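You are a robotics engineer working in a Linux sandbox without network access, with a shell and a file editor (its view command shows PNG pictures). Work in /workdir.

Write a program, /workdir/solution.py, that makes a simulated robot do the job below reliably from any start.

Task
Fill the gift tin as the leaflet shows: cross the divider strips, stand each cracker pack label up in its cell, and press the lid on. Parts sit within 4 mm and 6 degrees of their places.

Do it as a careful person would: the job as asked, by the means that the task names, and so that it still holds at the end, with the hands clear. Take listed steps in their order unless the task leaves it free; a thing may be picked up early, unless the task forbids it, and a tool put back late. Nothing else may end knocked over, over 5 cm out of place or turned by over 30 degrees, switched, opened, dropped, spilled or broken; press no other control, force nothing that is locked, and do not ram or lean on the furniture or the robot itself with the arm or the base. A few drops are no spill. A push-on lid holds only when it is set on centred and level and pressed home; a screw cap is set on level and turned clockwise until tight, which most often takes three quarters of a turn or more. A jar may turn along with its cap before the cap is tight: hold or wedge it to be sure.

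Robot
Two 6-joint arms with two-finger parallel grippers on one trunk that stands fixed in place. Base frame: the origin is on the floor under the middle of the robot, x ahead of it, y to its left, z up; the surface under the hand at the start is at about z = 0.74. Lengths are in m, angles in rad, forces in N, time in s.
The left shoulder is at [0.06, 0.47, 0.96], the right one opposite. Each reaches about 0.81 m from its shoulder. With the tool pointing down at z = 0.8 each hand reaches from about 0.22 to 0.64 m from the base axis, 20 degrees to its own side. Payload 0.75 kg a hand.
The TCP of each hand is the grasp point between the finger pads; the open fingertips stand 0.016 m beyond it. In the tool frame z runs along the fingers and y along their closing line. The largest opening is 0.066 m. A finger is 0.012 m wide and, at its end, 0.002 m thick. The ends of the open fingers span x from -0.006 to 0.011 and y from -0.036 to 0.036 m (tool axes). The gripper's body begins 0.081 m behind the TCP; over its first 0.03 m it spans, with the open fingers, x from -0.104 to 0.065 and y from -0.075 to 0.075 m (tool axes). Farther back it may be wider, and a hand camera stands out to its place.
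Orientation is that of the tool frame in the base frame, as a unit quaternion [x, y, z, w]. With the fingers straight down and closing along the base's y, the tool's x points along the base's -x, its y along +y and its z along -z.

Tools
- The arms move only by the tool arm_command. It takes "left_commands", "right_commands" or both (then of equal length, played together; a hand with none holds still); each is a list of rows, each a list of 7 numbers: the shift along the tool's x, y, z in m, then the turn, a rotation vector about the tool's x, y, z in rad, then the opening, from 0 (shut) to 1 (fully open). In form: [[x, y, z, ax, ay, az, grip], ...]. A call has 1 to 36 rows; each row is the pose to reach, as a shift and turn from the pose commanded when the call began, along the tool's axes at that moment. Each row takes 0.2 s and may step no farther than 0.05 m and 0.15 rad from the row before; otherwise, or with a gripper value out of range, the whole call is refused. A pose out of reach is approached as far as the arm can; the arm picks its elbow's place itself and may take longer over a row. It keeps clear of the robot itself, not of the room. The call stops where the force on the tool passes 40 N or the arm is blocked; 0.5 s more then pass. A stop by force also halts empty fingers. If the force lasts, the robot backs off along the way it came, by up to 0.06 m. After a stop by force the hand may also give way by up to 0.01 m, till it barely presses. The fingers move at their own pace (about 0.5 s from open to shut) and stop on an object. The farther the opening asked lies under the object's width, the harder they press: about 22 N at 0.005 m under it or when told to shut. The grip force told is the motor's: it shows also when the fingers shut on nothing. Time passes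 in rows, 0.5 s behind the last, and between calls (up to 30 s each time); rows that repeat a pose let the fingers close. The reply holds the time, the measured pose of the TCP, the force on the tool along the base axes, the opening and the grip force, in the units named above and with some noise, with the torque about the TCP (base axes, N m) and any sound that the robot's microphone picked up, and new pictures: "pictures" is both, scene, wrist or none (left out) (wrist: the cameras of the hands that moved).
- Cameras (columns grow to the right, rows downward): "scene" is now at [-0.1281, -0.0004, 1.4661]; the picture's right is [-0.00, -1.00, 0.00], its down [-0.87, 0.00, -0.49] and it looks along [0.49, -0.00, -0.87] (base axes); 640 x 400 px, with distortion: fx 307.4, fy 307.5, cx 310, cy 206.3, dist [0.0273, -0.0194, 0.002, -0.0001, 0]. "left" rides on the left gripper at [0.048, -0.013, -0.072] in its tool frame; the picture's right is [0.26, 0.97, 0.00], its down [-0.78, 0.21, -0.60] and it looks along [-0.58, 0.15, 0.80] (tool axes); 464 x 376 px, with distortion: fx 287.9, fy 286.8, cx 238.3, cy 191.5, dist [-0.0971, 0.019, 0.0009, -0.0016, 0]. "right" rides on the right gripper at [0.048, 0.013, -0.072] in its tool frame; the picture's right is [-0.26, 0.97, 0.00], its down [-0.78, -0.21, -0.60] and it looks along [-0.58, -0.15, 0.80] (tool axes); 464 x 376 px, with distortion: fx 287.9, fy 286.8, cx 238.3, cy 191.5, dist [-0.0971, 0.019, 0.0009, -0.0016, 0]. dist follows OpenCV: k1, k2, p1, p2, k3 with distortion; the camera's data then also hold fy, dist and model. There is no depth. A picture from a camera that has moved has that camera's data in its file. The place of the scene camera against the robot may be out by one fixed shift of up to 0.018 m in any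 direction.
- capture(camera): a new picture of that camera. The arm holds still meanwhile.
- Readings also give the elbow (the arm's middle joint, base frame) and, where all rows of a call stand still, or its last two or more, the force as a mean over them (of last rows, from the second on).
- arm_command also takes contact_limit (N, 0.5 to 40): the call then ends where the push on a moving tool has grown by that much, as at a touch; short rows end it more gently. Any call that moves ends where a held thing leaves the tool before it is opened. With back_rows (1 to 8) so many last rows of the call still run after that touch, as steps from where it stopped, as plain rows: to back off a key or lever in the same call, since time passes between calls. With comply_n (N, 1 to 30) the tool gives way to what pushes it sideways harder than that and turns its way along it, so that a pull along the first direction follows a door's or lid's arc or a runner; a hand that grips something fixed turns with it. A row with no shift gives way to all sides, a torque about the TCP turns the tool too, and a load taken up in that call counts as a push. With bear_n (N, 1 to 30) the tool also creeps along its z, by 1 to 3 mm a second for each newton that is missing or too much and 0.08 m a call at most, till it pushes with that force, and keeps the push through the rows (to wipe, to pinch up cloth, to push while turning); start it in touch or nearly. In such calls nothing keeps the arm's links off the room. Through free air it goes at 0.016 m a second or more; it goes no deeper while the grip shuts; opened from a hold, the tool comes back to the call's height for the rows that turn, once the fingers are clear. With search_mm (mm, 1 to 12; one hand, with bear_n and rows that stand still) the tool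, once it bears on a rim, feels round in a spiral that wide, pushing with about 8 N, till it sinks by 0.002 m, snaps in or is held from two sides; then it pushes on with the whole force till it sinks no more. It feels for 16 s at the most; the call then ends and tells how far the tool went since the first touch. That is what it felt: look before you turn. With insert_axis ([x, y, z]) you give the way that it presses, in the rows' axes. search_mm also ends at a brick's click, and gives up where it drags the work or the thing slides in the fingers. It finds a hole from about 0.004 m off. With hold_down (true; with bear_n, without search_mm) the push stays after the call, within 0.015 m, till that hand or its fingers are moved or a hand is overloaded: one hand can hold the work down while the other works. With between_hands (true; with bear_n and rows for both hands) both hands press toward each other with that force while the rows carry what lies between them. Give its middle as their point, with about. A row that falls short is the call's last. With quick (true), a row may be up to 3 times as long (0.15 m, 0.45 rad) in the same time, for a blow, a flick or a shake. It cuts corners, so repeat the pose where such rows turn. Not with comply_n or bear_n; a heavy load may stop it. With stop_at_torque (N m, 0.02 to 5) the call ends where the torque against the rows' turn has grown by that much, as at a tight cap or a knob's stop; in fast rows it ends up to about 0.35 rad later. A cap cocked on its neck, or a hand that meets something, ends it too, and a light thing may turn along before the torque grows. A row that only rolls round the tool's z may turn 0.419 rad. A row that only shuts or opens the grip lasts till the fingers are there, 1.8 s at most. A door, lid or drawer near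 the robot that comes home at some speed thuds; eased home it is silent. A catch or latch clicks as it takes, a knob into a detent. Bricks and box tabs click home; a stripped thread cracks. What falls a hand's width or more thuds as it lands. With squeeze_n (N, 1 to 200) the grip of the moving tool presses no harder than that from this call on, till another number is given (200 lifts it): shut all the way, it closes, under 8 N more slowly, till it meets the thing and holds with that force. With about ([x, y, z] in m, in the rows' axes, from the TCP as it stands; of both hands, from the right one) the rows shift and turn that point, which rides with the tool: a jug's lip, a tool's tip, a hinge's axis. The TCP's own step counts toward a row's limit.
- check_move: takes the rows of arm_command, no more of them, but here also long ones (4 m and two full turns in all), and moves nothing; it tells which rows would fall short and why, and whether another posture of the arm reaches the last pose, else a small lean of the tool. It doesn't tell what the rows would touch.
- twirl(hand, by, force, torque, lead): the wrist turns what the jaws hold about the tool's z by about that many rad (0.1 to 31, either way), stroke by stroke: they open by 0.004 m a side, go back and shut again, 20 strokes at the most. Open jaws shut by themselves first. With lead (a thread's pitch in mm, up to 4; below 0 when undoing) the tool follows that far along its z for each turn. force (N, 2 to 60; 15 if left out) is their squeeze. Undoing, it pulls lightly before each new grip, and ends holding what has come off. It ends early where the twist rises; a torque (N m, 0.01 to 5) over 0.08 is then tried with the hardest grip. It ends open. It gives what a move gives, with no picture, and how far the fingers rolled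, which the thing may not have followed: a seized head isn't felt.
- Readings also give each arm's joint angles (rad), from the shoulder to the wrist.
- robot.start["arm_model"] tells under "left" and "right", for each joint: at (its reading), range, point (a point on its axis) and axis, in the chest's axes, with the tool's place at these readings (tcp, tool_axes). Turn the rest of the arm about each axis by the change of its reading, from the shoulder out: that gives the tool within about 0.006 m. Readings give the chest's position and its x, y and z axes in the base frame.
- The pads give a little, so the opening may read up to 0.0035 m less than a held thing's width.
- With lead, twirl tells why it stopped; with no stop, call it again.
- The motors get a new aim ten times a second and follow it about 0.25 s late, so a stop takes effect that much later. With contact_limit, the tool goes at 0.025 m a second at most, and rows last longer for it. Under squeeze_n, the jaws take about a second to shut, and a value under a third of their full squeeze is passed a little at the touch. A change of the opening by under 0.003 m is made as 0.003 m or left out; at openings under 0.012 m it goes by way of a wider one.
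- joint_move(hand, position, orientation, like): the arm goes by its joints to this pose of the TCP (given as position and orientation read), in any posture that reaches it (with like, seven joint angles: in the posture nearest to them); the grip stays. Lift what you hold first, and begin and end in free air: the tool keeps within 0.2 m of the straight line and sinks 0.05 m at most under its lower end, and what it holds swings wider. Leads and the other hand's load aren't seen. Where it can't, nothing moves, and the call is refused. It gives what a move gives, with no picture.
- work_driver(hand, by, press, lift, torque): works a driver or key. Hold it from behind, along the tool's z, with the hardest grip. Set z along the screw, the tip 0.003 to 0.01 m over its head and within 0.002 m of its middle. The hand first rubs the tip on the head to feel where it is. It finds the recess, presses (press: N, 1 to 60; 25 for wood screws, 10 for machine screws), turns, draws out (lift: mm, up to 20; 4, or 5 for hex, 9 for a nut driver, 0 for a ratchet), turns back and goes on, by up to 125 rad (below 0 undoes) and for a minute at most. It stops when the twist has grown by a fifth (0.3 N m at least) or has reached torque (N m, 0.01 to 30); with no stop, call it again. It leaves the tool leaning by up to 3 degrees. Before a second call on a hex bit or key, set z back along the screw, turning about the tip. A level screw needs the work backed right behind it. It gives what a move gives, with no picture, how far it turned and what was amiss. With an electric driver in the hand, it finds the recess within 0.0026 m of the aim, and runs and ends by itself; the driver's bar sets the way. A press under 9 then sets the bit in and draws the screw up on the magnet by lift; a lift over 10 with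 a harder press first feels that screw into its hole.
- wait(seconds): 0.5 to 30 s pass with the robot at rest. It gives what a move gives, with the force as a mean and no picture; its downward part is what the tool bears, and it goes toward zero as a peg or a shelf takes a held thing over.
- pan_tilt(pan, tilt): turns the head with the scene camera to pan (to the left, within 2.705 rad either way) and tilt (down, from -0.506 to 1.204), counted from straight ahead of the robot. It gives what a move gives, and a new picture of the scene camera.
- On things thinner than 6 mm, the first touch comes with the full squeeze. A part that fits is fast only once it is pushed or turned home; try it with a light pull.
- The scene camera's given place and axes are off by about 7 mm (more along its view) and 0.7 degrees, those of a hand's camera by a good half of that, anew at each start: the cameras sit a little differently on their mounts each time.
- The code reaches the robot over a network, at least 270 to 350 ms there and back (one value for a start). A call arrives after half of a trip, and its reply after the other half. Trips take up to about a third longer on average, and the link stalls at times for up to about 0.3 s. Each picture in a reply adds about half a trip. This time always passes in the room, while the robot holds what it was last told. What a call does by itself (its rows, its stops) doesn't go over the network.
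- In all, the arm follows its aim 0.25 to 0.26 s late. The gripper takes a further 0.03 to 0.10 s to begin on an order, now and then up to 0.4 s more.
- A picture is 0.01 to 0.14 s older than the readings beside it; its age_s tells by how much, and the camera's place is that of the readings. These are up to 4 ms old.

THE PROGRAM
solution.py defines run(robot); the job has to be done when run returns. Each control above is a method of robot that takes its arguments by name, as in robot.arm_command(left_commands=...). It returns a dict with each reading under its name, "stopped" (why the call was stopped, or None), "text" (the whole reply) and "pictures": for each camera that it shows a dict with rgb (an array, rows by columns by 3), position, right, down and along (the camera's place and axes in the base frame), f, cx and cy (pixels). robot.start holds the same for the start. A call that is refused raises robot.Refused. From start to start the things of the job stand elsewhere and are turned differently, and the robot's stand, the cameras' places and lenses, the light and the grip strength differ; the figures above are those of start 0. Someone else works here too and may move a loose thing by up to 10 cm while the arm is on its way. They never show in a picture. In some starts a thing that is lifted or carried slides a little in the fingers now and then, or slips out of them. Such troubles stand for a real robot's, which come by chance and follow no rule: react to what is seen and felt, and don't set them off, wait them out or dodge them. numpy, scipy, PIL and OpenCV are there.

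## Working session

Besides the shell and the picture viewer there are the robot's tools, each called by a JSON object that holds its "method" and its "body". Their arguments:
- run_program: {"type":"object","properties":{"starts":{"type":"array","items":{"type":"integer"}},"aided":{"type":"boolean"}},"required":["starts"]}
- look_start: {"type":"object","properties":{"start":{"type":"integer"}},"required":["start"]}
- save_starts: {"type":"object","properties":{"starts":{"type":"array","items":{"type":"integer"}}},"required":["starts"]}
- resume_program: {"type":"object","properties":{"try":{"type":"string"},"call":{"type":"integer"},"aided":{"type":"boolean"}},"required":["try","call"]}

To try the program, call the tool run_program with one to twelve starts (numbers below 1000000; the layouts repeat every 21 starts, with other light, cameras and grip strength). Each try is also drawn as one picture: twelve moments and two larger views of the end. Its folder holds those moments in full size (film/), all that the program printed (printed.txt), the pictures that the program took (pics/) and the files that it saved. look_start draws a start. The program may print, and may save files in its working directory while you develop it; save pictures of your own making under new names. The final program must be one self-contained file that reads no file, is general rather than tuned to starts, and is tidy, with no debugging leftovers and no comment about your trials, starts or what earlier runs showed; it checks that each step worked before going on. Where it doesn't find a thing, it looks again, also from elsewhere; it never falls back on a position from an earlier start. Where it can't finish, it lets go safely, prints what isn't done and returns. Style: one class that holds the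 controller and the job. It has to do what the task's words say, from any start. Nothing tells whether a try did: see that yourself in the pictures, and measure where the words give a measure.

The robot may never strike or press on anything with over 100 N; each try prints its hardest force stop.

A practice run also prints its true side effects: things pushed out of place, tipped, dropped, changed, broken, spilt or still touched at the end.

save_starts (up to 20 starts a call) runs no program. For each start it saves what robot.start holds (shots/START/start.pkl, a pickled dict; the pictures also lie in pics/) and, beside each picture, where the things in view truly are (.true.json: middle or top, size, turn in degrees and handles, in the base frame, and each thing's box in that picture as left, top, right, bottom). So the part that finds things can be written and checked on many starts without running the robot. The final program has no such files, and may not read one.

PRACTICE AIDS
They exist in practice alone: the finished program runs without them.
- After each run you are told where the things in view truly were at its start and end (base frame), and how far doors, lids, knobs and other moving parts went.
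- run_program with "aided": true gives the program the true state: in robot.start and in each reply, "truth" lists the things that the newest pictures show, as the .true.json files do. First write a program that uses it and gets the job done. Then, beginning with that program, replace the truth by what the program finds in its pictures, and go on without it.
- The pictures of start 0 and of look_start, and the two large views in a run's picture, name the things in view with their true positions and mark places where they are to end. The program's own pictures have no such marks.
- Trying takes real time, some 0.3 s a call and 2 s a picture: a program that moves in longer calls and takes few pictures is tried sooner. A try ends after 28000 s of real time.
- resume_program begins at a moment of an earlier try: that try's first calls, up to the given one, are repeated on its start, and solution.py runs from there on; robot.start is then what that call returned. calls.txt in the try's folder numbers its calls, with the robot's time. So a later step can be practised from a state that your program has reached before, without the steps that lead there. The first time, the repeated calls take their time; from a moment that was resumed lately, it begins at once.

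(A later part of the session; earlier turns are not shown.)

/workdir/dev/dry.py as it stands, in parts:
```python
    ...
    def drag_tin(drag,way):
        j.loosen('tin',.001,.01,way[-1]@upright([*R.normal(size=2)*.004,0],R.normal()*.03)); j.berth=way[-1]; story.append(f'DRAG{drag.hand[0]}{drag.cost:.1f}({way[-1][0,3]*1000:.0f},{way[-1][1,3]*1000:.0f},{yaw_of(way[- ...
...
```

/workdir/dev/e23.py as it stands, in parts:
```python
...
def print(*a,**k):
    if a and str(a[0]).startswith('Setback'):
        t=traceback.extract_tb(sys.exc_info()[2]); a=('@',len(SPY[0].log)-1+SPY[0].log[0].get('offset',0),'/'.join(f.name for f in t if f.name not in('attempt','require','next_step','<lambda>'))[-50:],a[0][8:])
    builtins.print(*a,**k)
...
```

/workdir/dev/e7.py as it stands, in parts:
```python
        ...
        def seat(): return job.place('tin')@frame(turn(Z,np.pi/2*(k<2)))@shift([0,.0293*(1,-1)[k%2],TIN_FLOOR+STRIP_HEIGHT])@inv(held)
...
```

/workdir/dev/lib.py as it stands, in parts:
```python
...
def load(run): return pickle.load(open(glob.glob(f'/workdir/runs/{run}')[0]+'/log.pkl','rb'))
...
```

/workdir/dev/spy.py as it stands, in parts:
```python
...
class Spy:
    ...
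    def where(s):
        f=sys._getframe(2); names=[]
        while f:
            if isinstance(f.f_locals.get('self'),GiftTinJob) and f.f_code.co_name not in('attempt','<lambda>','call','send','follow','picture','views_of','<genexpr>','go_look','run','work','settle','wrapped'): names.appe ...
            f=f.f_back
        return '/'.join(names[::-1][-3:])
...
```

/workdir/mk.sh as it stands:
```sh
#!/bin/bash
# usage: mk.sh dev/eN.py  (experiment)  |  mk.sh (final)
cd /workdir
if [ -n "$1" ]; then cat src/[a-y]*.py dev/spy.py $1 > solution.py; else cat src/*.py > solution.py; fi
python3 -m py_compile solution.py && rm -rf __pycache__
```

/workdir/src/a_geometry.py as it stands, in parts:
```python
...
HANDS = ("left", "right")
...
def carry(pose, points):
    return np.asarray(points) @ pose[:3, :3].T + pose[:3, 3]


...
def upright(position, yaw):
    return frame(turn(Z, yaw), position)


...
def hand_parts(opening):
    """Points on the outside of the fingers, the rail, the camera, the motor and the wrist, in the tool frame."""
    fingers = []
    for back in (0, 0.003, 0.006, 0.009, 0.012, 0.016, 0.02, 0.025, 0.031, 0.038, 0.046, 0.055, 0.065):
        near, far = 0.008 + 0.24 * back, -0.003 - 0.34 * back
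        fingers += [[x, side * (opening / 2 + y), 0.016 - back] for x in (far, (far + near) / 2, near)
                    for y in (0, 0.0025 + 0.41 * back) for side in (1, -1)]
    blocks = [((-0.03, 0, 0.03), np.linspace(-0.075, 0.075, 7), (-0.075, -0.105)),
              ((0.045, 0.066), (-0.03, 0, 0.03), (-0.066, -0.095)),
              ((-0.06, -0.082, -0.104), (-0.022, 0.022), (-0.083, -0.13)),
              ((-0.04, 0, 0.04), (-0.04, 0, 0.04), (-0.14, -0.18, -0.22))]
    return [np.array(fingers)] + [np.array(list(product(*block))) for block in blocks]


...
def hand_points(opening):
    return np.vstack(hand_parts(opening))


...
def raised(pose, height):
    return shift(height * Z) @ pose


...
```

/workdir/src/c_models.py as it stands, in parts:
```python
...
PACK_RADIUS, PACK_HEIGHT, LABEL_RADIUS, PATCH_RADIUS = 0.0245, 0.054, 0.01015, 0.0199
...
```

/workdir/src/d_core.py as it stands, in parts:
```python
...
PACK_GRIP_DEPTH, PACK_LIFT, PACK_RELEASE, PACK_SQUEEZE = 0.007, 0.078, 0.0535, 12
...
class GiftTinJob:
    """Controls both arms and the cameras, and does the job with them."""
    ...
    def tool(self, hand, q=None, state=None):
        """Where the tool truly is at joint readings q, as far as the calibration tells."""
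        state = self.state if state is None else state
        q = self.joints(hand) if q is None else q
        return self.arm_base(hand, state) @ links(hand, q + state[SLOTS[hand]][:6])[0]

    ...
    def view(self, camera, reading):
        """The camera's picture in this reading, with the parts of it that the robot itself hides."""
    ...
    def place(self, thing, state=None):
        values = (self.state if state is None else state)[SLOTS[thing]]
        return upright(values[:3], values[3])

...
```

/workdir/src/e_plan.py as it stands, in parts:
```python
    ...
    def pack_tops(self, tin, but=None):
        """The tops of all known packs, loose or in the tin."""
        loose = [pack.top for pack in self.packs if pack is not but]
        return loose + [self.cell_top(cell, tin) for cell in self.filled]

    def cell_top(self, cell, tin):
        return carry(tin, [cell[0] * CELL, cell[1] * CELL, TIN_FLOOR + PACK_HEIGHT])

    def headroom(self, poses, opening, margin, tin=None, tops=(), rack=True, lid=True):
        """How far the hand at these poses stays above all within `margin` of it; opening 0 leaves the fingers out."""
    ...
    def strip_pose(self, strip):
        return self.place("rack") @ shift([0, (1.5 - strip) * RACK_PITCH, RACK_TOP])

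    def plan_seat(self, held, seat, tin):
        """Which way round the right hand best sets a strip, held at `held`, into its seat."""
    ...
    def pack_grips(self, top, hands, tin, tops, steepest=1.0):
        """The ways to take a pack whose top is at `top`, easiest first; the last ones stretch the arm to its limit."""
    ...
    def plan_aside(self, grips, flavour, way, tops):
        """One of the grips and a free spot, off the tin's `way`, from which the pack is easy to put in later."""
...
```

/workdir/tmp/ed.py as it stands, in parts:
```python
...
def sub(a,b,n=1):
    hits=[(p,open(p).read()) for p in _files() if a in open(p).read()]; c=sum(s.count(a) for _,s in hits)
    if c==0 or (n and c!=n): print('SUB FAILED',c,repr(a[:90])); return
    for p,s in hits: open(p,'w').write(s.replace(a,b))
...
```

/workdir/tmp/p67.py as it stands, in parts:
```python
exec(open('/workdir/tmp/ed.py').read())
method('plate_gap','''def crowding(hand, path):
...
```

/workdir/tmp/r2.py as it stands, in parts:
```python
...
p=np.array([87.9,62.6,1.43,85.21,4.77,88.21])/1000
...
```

```bash
cd /workdir; cat dev/dry.py; cat tmp/ed.py; grep -n "hand_parts\|hand_points" src/*.py; nproc
```

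```text
# dry.py STARTS SEEDS: the job's planning alone, with the moves left out
exec(open('/workdir/dev/lib.py').read())
import time
def dry(s,seed):
    j=staged(s); R=np.random.default_rng(seed*100+s); story=[]
    if seed:
        j.state[:30]=R.normal(size=30)*np.sqrt(np.diag(j.spread)[:30]); d=R.normal(size=2)*.004
        for k in ('tin','rack','lid'): j.state[SLOTS[k]]+=np.r_[d+R.normal(size=2)*.0015,0,R.normal()*.01]
        for p in j.packs: p.top[:2]+=d+R.normal(size=2)*.002
        j.slots_up=dict(zip(range(4),R.permutation([True,True,False,False])))
    j.block=j.place('lid')
    def take_pack(pack,grip):
        j.load[grip.hand]=Record(kind='pack',pose=inv(grip.hold),flavour=pack.flavour); j.packs=[o for o in j.packs if o is not pack]; story.append(f'{grip.hand[0]}{grip.lean:.1f}')
    def set_down(hand,place):
        j.load[hand]=None; story[-1]+='A'
    def check_filling(): pass
    def lay_lid(): pass
    def lower_pack(hand):
        tin=j.place('tin'); load=j.load[hand]
        drops=[(c,j.plan_drop(hand,load.pose,j.cell_top(c,tin),tin,j.pack_tops(tin))) for c in j.open_cells(load.flavour)]
        require(any(d for _,d in drops),'cell out of reach'); c,d=min(((c,d) for c,d in drops if d),key=lambda e:e[1].cost)
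        j.filled[c]=load.flavour; j.load[hand]=None; story[-1]+=f'^{d.height*1000:.0f}'
    def drag_tin(drag,way):
        j.loosen('tin',.001,.01,way[-1]@upright([*R.normal(size=2)*.004,0],R.normal()*.03)); j.berth=way[-1]; story.append(f'DRAG{drag.hand[0]}{drag.cost:.1f}({way[-1][0,3]*1000:.0f},{way[-1][1,3]*1000:.0f},{yaw_of(way[-1]):.1f})')
    def set_strip():
        choice=next((c for c in (j.plan_strips(j.place('tin'),n) for n in (4,1)) if c.strips),None); require(choice,'strip out of reach')
        j.racked.remove(choice.strips[0]); j.seated+=1; story.append(f'S{choice.plans[0].cost:.1f}'+'n'*(choice.plans[0].opening<.02)+'h'*int(choice.plans[0].hold[2,3]>-.003))
    def take_lid():
        p=j.plan_lid(j.place('tin')); require(p,'lid out of reach'); j.closed=True; story.append(f'L{p.cost:.1f}')
    for f in (take_pack,set_down,check_filling,lay_lid,lower_pack,drag_tin,set_strip,take_lid): setattr(j,f.__name__,f)
    j.locate_pack=lambda h,f,near:near; j.park=lambda h:None; t=time.time()
    try:
        for n in range(60):
            if j.closed: break
            j.next_step()
    except RuntimeError as e: story.append('FAIL '+str(e))
    if not j.closed or VERBOSE: print(s,seed,'ok' if j.closed else 'NOT',f'{time.time()-t:.0f}s',' '.join(story),flush=True)
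VERBOSE=len(sys.argv)>3
for seed in eval(sys.argv[2]):
    for s in eval(sys.argv[1]): dry(s,seed)
import glob,re
def _files(): return sorted(glob.glob('/workdir/src/*.py'))
def sub(a,b,n=1):
    hits=[(p,open(p).read()) for p in _files() if a in open(p).read()]; c=sum(s.count(a) for _,s in hits)
    if c==0 or (n and c!=n): print('SUB FAILED',c,repr(a[:90])); return
    for p,s in hits: open(p,'w').write(s.replace(a,b))
def method(name,new):
    hits=[(p,s) for p in _files() for s in [open(p).read()] if re.search(r'^ {0,4}def '+name+r'\(',s,re.M)]
    if len(hits)!=1: print('METHOD FAILED',name,len(hits)); return
    p,s=hits[0]; i=re.search(r'^ {0,4}def '+name+r'\(',s,re.M).start(); ind=len(s[i:])-len(s[i:].lstrip(' ')); lines=s[i:].split('\n'); k=1
    while k<len(lines) and (not lines[k].strip() or len(lines[k])-len(lines[k].lstrip(' '))>ind): k+=1
    while not lines[k-1].strip(): k-=1
    rest='\n'.join(lines[k:])
    open(p,'w').write(s[:i]+(new.strip('\n')+'\n'+rest if new.strip() else rest.lstrip('\n')))
src/a_geometry.py:165:def hand_parts(opening):
src/a_geometry.py:180:def hand_points(opening):
src/a_geometry.py:181:    return np.vstack(hand_parts(opening))
src/c_models.py:172:    fingers = carry(inv(held), hand_parts(0)[0])
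src/d_core.py:28:    points = np.vstack([carry(links(hand, q)[0], hand_points(WIDEST)) for q in path])
src/d_core.py:208:        load, points = self.load[hand], hand_points(WIDEST)
src/d_core.py:276:            parts = [carry(to_camera, part) for part in hand_parts(reading[hand + "_opening"])]
src/d_core.py:385:                body = carry(pose, hand_points(WIDEST))
src/d_core.py:386:                if self.altitude(pose, hand_points(WIDEST)) < 0.035 or (
src/e_plan.py:18:        hand = hand_points(opening) if opening else np.vstack(hand_parts(0)[1:])
src/e_plan.py:176:        points = np.vstack([carry(pose, hand_points(opening)) for pose in poses])
src/e_plan.py:241:            fingers = carry(grip, hand_parts(0.024)[0])
2
```

```bash
cd /workdir; sed -n 34,83p src/e_plan.py; sed -n 181,256p src/e_plan.py; sed -n 262,286p src/d_core.py; sed -n 366,391p src/d_core.py; sed -n 296,337p src/f_job.py
```

```text
    def strip_pose(self, strip):
        return self.place("rack") @ shift([0, (1.5 - strip) * RACK_PITCH, RACK_TOP])

    def plan_seat(self, held, seat, tin):
        """Which way round the right hand best sets a strip, held at `held`, into its seat."""
        plans = []
        for half_turn, askew in product(QUARTERS[::2], (STRIP_ASKEW, -STRIP_ASKEW)):
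            pose, turned = (tin @ SEATS[seat] @ half_turn @ frame(turn(Z, angle)) @ inv(held) for angle in (0, askew))
            path = self.route("right", [raised(pose, STRIP_LIFT), raised(turned, STRIP_LIFT), pose], margin=0.02)
            if path is not None and path[:, 4].min() > 0 and self.headroom([pose], 0.014, 0.003, tin) > 0.004:
                cost = strain(path) + 0.02 * np.abs(path[:, 5]).max()
                plans.append(Record(cost=cost, seat=SEATS[seat] @ half_turn, askew=askew))
        return min(plans, key=cost_of, default=None)

    def plan_strip(self, strip, seat, tin):
        """How the right hand holds a strip so that it reaches both the rack and the seat."""
        best, tops = None, self.pack_tops(tin)
        for cost, hold in strip_holds():
            if best and cost > best.cost:
                break
            if seat >= 2 and slot_room(inv(hold)) < 0.005:
                continue
            pose = self.strip_pose(strip) @ hold
            path = self.route("right", [hover(pose), pose, raised(pose, 0.08)])
            if path is None or path[:, 4].min() <= 0:
                continue
            opening = next((opening for opening, margin in ((0.024, 0.004), (0.013, 0.0015))
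                            if self.headroom([pose], opening, margin, tin, tops, rack=False) > 0.004), None)
            if ending := opening and self.plan_seat(inv(hold), seat, tin):
                cost += strain(path) + ending.cost + 0.02 * abs(path[0, 5]) + 0.1 * (opening < 0.02)
                if not best or cost < best.cost:
                    best = Record(cost=cost, hold=hold, opening=opening)
        return best

    def plan_strips(self, tin, count):
        """The strips for the next `count` seats with their plans, chosen so that the hardest of them is easiest."""
        @cache
        def plan(strip, seat):
            return self.plan_strip(strip, seat, tin) if self.slots_up[strip] == (seat < 2) else None

        hand = self.holder("strip")
        held = [self.plan_seat(self.load[hand].pose, self.seated, tin)] if hand else []
        seats = range(self.seated + len(held), min(4, self.seated + count))
        best = Record(cost=np.inf, strips=None, plans=None)
        for strips in permutations(self.racked, len(seats)) if all(held) else ():
            if all(map(plan, strips[::-1], seats[::-1])):
                plans = held + list(map(plan, strips, seats))
                best = min(best, Record(cost=max(plan.cost for plan in plans), strips=strips, plans=plans), key=cost_of)
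        return best

    def plan_cover(self, held, near, tin):
        """From which side the right hand, coming from the joints `near`, hooks a lid held at `held` over the tin."""
        plans, start = [], self.tool("right", near)
        for quarter, slope in product(range(4), (0.12, 0.18)):
            end = tin @ lid_hooked(quarter, slope) @ inv(held)
            away = shift(0.025 * (tin @ QUARTERS[quarter])[:3, 0]) @ end
            across = between(start, raised(end, LID_CARRY - end[2, 3]), np.linspace(0, 1, 12))
            path = self.route("right", across + [end, away, raised(away, 0.08)], near, 0.03)
            if path is None or np.abs(path[:, 4]).min() <= 0.2:
                continue
            if self.headroom([end, away], 0, 0.002, tin, lid=False) > 0.004:
                cost = strain(path) + 0.1 * np.abs(path[0] - path[-1]).sum() + 4 * (slope - 0.12)
                plans.append(Record(cost=cost + crowding("right", path[-3:]), quarter=quarter, slope=slope))
        return min(plans, key=cost_of, default=None)

    def plan_lid(self, tin):
        """By which edge, and with which bend of the wrist, the right hand takes the lid to the tin."""
        plans, slants = [], (0, 0.3, -0.3, 0.6, -0.6)
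        for quarter, slant, flip, pitch, roll in product(QUARTERS, slants, (1, -1), (0.3, 0.45), (0, np.pi)):
            hold = quarter @ lid_hold(slant, flip, pitch)
            pose = self.place("lid") @ hold
            away = shift(-0.03 * pose[:3, 2]) @ pose
            poses = [raised(away, 0.08), away, pose, raised(pose, LID_CARRY - pose[2, 3])]
            path = self.route("right", poses, roll * np.eye(6)[3], 0.03)
            if path is None or np.abs(path[:, 4]).min() < 0.2 or self.headroom([pose, away], 0, 0.002, tin) < 0.002:
                continue
            held = inv(lid_hold(slant, flip, 0))
            ending = self.plan_cover(held, path[-1], tin)
            if ending:
                cost = strain(path) + ending.cost + 0.4 * abs(slant) + 0.1 * (path[0, 4] < 0) + 2 * (pitch - 0.3)
                cost += crowding("right", path) + self.whim()
                plans.append(Record(cost=cost, hold=hold, held=held, near=path[0]))
        return min(plans, key=cost_of, default=None)

    def awkwardness(self, tin, stages, limit):
        """How hard these stages of the job would be with the tin standing there; infinite beyond `limit`."""
        worst = self.plan_strips(tin, 4 if "strips" in stages else 1).cost if "strip" in stages else 0
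        if worst > limit:
            return np.inf
        holds = [inv(pack_hold(lean)) for lean in (0.11, 0.22)]
        for cell in (cell for flavour in CELLS for cell in self.open_cells(flavour) if "packs" in stages):
            if not any(self.plan_drop("left", held, self.cell_top(cell, tin), tin, []) for held in holds):
                return np.inf
        return worst if "lid" not in stages or self.plan_lid(tin) else np.inf

    def tin_room(self, tin):
        """The gap between the tin at this pose and the rack, the lid or the robot's plate."""
        rim = carry(tin, TIN_OUTLINE)
        gaps = [box_gap(rim, self.place(thing), half).min() for thing, half in (("rack", RACK_HALF), ("lid", LID_HALF))]
        return min(*gaps, rim[:, 0].min() - PLATE_EDGE)

    def plan_drag(self, way, hands):
        """By which wall a hand draws the tin along `way`, and which packs have to go first."""
        def gap(pack):
            return min(norm(np.maximum(np.abs(carry(inv(tin), pack.top)[:2]) - TIN_OUTER, 0)) for tin in way[1:])

        plans, on_the_way = [], [pack for pack in self.packs if gap(pack) < PACK_RADIUS + 0.014]
        offsets, depth = ((CELL / 2, -CELL / 2), 0.002) if self.filled else ((0, 0.045, -0.045, 0.065, -0.065), 0.011)
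        for offset, lean, heading in product(offsets, np.arange(-5, 6) * 0.17, (1, -1)):
            grip = pinch(upright([TIN_OUTER - 0.001, offset, TIN_HEIGHT - depth], heading * np.pi / 2), lean)
            fingers = carry(grip, hand_parts(0.024)[0])
            if np.abs(fingers[fingers[:, 2] < TIN_HEIGHT + 0.003, 1]).max() > TIN_INNER - 0.005:
                continue
            for hand, quarter in product(hands, QUARTERS):
                poses = [tin @ quarter @ grip for tin in way]
                path = self.route(hand, [hover(poses[0])] + poses + [hover(poses[-1])], margin=0.05)
                if path is None or path[:, 4].min() < 0.2 or min(
                        self.headroom(poses, 0.024, 0.006), self.headroom(poses[:1], 0, 0.004, way[0])) < 0.005:
                    continue
                swept = self.in_the_way(poses, 0.024)
                swept += [pack for pack in on_the_way if not any(pack is other for other in swept)]
                cost = abs(lean) + 3 * abs(offset) + strain(path) + len(swept) + self.whim()
                plans.append(Record(cost=cost, hand=hand, hold=quarter @ grip, blocking=swept))
        return min(plans, key=cost_of, default=None)

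    def plan_way(self, stages):
    def view(self, camera, reading):
        """The camera's picture in this reading, with the parts of it that the robot itself hides."""
        view = view_of(reading["pictures"][camera])
        view.camera = camera
        if camera in HANDS:
            view.q, opening = self.joints(camera), reading[camera + "_opening"]
            if opening > WIDEST - 0.002 and len(self.mount_fits[camera]) < 5:
                self.calibrate_mount(view, opening)
            view.hidden = finger_wedges(self.mount[camera], opening)
        else:
            plate = list(product((0, PLATE_EDGE), (-0.6, 0.6), [PLATE_TOP]))
            view.hidden = [shadow(carry(inv(self.camera(view)), plate))]
        for hand in set(HANDS) - {camera}:
            to_camera = inv(self.camera(view)) @ self.tool(hand)
            parts = [carry(to_camera, part) for part in hand_parts(reading[hand + "_opening"])]
            view.hidden += [shadow(part) for part in parts if part[:, 2].min() > 0.03]
        return view

    def behind_loads(self, view):
        """The view without what the hands' loads hide."""
        loads = [carry(inv(self.camera(view)) @ self.tool(hand) @ load.pose, SHAPES[load.kind])
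                 for hand, load in self.load.items() if load]
        shadows = [shadow(points) for points in loads if points[:, 2].min() > 0.01]
        return Record(**{**vars(view), "hidden": view.hidden + shadows})

    def viewpoint(self, hand, target, toward, distance, roll=None, avoid=()):
        """Joint angles at which the hand's camera looks at `target` from about the direction `toward`."""
        now, choices = self.joints(hand), []
        offset = inv(self.mount[hand] @ frame(turn(X, 0.1)))
        for azimuth in np.arange(0, 2 * np.pi, np.pi / 8):
            for slant in (0.05, 0.3, 0.5, 0.7, 0.9, 1.05):
                side = turn(Z, azimuth) @ turn(Y, slant) @ Z
                for reach in distance * np.array([1, 1.25, 1.6]):
                    cost = 3 * norm(side - unit(toward)) + 2 * (reach / distance - 1) + 2 * self.whim()
                    choices += [(cost, side, reach)]
        best = (np.inf, None)
        for cost, side, reach in sorted(choices, key=lambda choice: choice[0]):
            if cost > best[0]:
                break
            for spin in np.arange(0, 2 * np.pi, np.pi / 8):
                pose = frame(axes(-side, turn(Z, spin) @ Y), target + side * reach) @ offset
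                q = self.solve(hand, pose, margin=0.06)
                if q is None or q[4] < 0.25 or abs(q[3]) > 1.3 or pose[2, 2] > -0.35:
                    continue
                body = carry(pose, hand_points(WIDEST))
                if self.altitude(pose, hand_points(WIDEST)) < 0.035 or (
                        len(avoid) and norm(body[:, None] - avoid, axis=2).min() < 0.06):
                    continue
                total = cost + 0.3 * abs(q[3]) + 0.25 * abs(q[5] - (now[5] if roll is None else roll))
                best = min(best, (total, q), key=lambda entry: entry[0])
        return best[1]
    def bring_tin(self, stages):
        """Sees to it that the tin stands where the first of these stages, and if it can the later ones, can be done."""
        tin = self.place("tin")
        berthed = self.berth is not None and norm((tin - self.berth)[:2, 3]) < 0.025
        if self.awkwardness(tin, stages[:1] if berthed else stages, 1.5 if berthed else 0.5) < np.inf:
            return
        way = next(filter(None, (self.plan_way(stages[:count]) for count in range(len(stages), 0, -1))), None)
        if way is None:
            return
        for _ in range(12):
            drag = self.plan_drag(way, self.free_hands())
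            require(drag, "the tin is out of reach")
            if not drag.blocking:
                return self.drag_tin(drag, way)
            self.set_aside(min(drag.blocking, key=lambda pack: pack.top[0]), way)
        raise RuntimeError("the tin's way can't be cleared")

    def drag_tin(self, drag, way):
        """Takes the tin by a wall and draws it along `way`."""
        hand = drag.hand
        self.park(HANDS[hand == "left"])
        self.study_tin(hand, 1)
        pose = self.place("tin") @ drag.hold
        require(norm((pose - way[0] @ drag.hold)[:3, 3]) < 0.01, "the tin isn't where it was")
        self.opening[hand] = 0.016 if self.filled else 0.024
        self.swing(hand, self.solve(hand, hover(pose)))
        self.glide(hand, raised(pose, 0.025), tolerance=0.002)
        self.glide(hand, pose, 0.006, 0.0015)
        self.grasp(hand, "wall")
        fine = [step for start, end in zip(way, way[1:]) for step in between(start, end, (0.5, 1))]
        path = self.route(hand, [raised(tin @ drag.hold, 0.002) for tin in fine], self.joints(hand))
        require(path is not None and self.follow(hand, path, free=False), "the tin couldn't be drawn near")
        self.glide(hand, way[-1] @ drag.hold, 0.003, free=False)
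        tin = self.tool(hand) @ inv(drag.hold)
        self.loosen("tin", 0.005, 0.05, upright([*tin[:2, 3], TABLE], yaw_of(tin)))
        self.berth = way[-1]
        self.let_go(hand, 0.016)
        for hand in sorted(HANDS, key=lambda other: other != drag.hand):
            if not self.load[hand]:
                self.study_tin(hand, 2)
                self.park(hand)
```

```bash
cd /workdir; python3 - <<'EOF'
s=open('dev/dry.py').read()
s=s.replace("def dry(s,seed):","""def box(xs,ys,zs): return np.array(list(product(*[np.linspace(a,b,int(abs(b-a)/.004)+2) for a,b in (xs,ys,zs)])))
BODY={'rail':box((-.03,.03),(-.075,.075),(-.075,-.105)),'cam':box((.045,.066),(-.03,.03),(-.066,-.095)),'motor':np.vstack([box((-.06,-.104),(-.022,.022),(-.081,-.13)),box((-.06,-.11),(-.022,.022),(-.111,-.14))]),'wrist':box((-.04,.04),(-.04,.04),(-.14,-.22))}
def audit(what,poses,tops,story):
    for name,P in BODY.items():
        W=np.vstack([carry(p,P) for p in poses]); d=1
        for t in tops:
            r=norm(W[:,:2]-t[:2],axis=1)-PACK_RADIUS; h=W[:,2]-t[2]
            d=min(d,np.where((r<0)&(h<0),np.maximum(r,h),np.hypot(np.maximum(r,0),np.maximum(h,0))).min())
        if d<.012: story.append(f'<<{what} {name} {d*1000:.0f}>>')
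def dry(s,seed):""")
s=s.replace("j.packs=[o for o in j.packs if o is not pack]; story.append","j.packs=[o for o in j.packs if o is not pack]; audit('take',[upright(pack.top,grip.heading)@grip.hold],j.pack_tops(j.place('tin')),story); story.append")
s=s.replace("j.load[hand]=None; story[-1]+='A'","story[-1]+='A'; audit('down',[place@inv(j.load[hand].pose)],j.pack_tops(j.place('tin')),story); j.load[hand]=None")
s=s.replace("j.filled[c]=load.flavour; j.load[hand]=None; story[-1]+=f'^{d.height*1000:.0f}'","story[-1]+=f'^{d.height*1000:.0f}'; audit('cell',[raised(upright(j.cell_top(c,tin),d.heading)@inv(load.pose),d.height)],j.pack_tops(tin),story); j.filled[c]=load.flavour; j.load[hand]=None")
s=s.replace("def drag_tin(drag,way):\n","def drag_tin(drag,way):\n        audit('drag',[t@drag.hold for t in way],[p.top for p in j.packs],story)\n")
s=s.replace("j.racked.remove(choice.strips[0]);","tops=[p.top for p in j.packs]; audit('strip',[j.strip_pose(choice.strips[0])@choice.plans[0].hold],tops,story); e=j.plan_seat(inv(choice.plans[0].hold),j.seated,j.place('tin')); audit('seat',[j.place('tin')@e.seat@choice.plans[0].hold],tops,story); j.racked.remove(choice.strips[0]);")
open('dev/dry2.py','w').write(s)
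EOF
(OMP_NUM_THREADS=1 timeout 560 python3 dev/dry2.py "range(0,21,2)" "[1]" v > tmp/d2a.txt 2>&1 & OMP_NUM_THREADS=1 timeout 560 python3 dev/dry2.py "range(1,21,2)" "[1]" v > tmp/d2b.txt 2>&1; wait); cat tmp/d2a.txt tmp/d2b.txt | sort -n > tmp/d2_old.txt; python3 - <<'EOF'
import re
for l in open('/workdir/tmp/d2_old.txt'):
    print(' '.join(l.split()[:4]),l.count('A ')+0,re.findall(r'<<[^>]*>>',l))
EOF
```

```text
0 1 ok 9s 2 []
1 1 ok 11s 2 []
2 1 ok 10s 1 []
3 1 ok 9s 3 []
4 1 ok 10s 4 []
5 1 ok 8s 0 []
6 1 ok 9s 1 []
7 1 ok 10s 3 []
8 1 ok 10s 2 []
9 1 ok 10s 2 []
10 1 ok 42s 4 []
11 1 ok 39s 3 []
12 1 ok 10s 2 []
13 1 ok 10s 1 []
14 1 ok 10s 3 []
15 1 ok 9s 3 []
16 1 ok 38s 2 []
17 1 ok 9s 3 []
18 1 ok 11s 1 []
19 1 ok 9s 2 []
20 1 ok 11s 5 []
```

```bash
cd /workdir; cat > tmp/p68.py <<'EOF'
exec(open('/workdir/tmp/ed.py').read())
sub("((-0.06, -0.082, -0.104), (-0.022, 0.022), (-0.083, -0.13)),","((-0.06, -0.082, -0.104), (-0.022, 0, 0.022), (-0.083, -0.099, -0.115, -0.13)),")
EOF
cat > tmp/q545b.py <<'EOF'
exec(open('/workdir/dev/lib.py').read())
np.set_printoptions(precision=3)
L=load('057_start545')
j=GiftTinJob.__new__(GiftTinJob); j.__dict__.update(pickle.loads(L[345]['job'])); j.reading=L[345]['o']; j.state=L[345]['state']
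pose=raised(j.tool('left'),-.016); tin=j.place('tin')
print('headroom at the pose that hit',j.headroom([pose],PACK_RELEASE,.002,tin,j.pack_tops(tin)))
k=[i for i,e in enumerate(L[:340]) if 'scene' in (e['o'].get('pictures') or {})][-1]
j.reading=L[k]['o']; j.scene=j.view('scene',L[k]['o']); j.reading=L[345]['o']
load_=j.load['left']; j.load['left']=None; top=load_.home[:3,3]; tops=j.pack_tops(tin)
p=j.plan_aside(j.pack_grips(top,HANDS,tin,tops),'seaweed',[tin],tops)
print(p and (p.grip.hand,p.grip.lean,p.place[:3,3],(p.place@p.grip.hold)[:3,2]))
EOF
python3 tmp/q545b.py; python3 tmp/p68.py; python3 tmp/q545b.py
(OMP_NUM_THREADS=1 timeout 560 python3 dev/dry2.py "range(0,21,2)" "[1,2,3]" v > tmp/d2a.txt 2>&1 & OMP_NUM_THREADS=1 timeout 560 python3 dev/dry2.py "range(1,21,2)" "[1,2,3]" v > tmp/d2b.txt 2>&1; wait); cat tmp/d2a.txt tmp/d2b.txt | sort -n > tmp/d2_new.txt; python3 - <<'EOF'
import re
old={tuple(l.split()[:2]):l.split()[4:] for l in open('/workdir/tmp/d2_old.txt')}
n=0
for l in open('/workdir/tmp/d2_new.txt'):
    w=l.split(); n+=1; near=re.findall(r'<<[^>]*>>',l)
    if w[2]!='ok' or near: print(l[:400])
    if tuple(w[:2]) in old and old[tuple(w[:2])]!=w[4:]: print('changed',w[:2],'\n  ',' '.join(old[tuple(w[:2])]),'\n  ',' '.join(w[4:]))
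print(n,'dry runs')
EOF
```

```text
headroom at the pose that hit -0.008928700626531727
('left', -0.88, array([0.31 , 0.48 , 0.794]), array([ 0.008,  0.771, -0.637]))
headroom at the pose that hit -0.01606824182854094
('left', -0.88, array([0.31 , 0.48 , 0.794]), array([-0.287,  0.715, -0.637]))
62 dry runs
```

```bash
cd /workdir; cat >> tmp/q545b.py <<'EOF'
src=open('/workdir/dev/dry2.py').read(); exec(src[src.index('def box('):src.index('def dry(')].replace('d<.012','d<.05'))
for name,T in (('hit',pose),('new',p.place@p.grip.hold)):
    st=[]; audit(name,[T],tops,st); print(st, 'headroom',j.headroom([T],PACK_RELEASE,.002,tin,tops))
    P=carry(T,hand_points(PACK_RELEASE))
    for t in tops[3:5]:
        r=norm(P[:,:2]-t[:2],axis=1)-PACK_RADIUS; m=r<.02
        if m.any(): k=np.flatnonzero(m)[P[m,2].argmin()]; print('   ',t,hand_points(PACK_RELEASE)[k],r[k],P[k,2]-t[2])
EOF
python3 tmp/q545b.py
```

```text
headroom at the pose that hit -0.01606824182854094
('left', -0.88, array([0.31 , 0.48 , 0.794]), array([-0.287,  0.715, -0.637]))
['<<hit rail 26>>', '<<hit motor -11>>'] headroom -0.01606824182854094
    [0.311 0.301 0.794] [-0.104  0.022 -0.083] 0.01762088701903882 -0.02616106604833912
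    [0.28  0.389 0.794] [-0.082 -0.022 -0.083] 0.011212535491995357 -0.008928700626531727
['<<new rail 23>>', '<<new motor 19>>'] headroom -0.0011914830480736806
    [0.311 0.301 0.794] [-0.104 -0.022 -0.115] 0.019271996772642498 -0.008802646433719197
    [0.28  0.389 0.794] [-0.014 -0.042 -0.015] 0.018969497265479633 -0.0027967218683764283
```

```bash
cd /workdir; ./mk.sh; python3 dev/lint.py 120; diff solution.py bak/final_054.py; cp solution.py bak/final_058.py; cp -r src bak/src_058
```

```text
unused ['__init__']
unused local pack_edges {'eye'}
unused local calibrate_mount {'eye'}
undefined top k
undefined top quarter
undefined top y
undefined top side
undefined top outward
undefined top half
undefined top along
undefined top height
undefined top depth
attrs unknown [] once []
2250 lines; 0 long
174c174
<               ((-0.06, -0.082, -0.104), (-0.022, 0, 0.022), (-0.083, -0.099, -0.115, -0.13)),
---
>               ((-0.06, -0.082, -0.104), (-0.022, 0.022), (-0.083, -0.13)),
```

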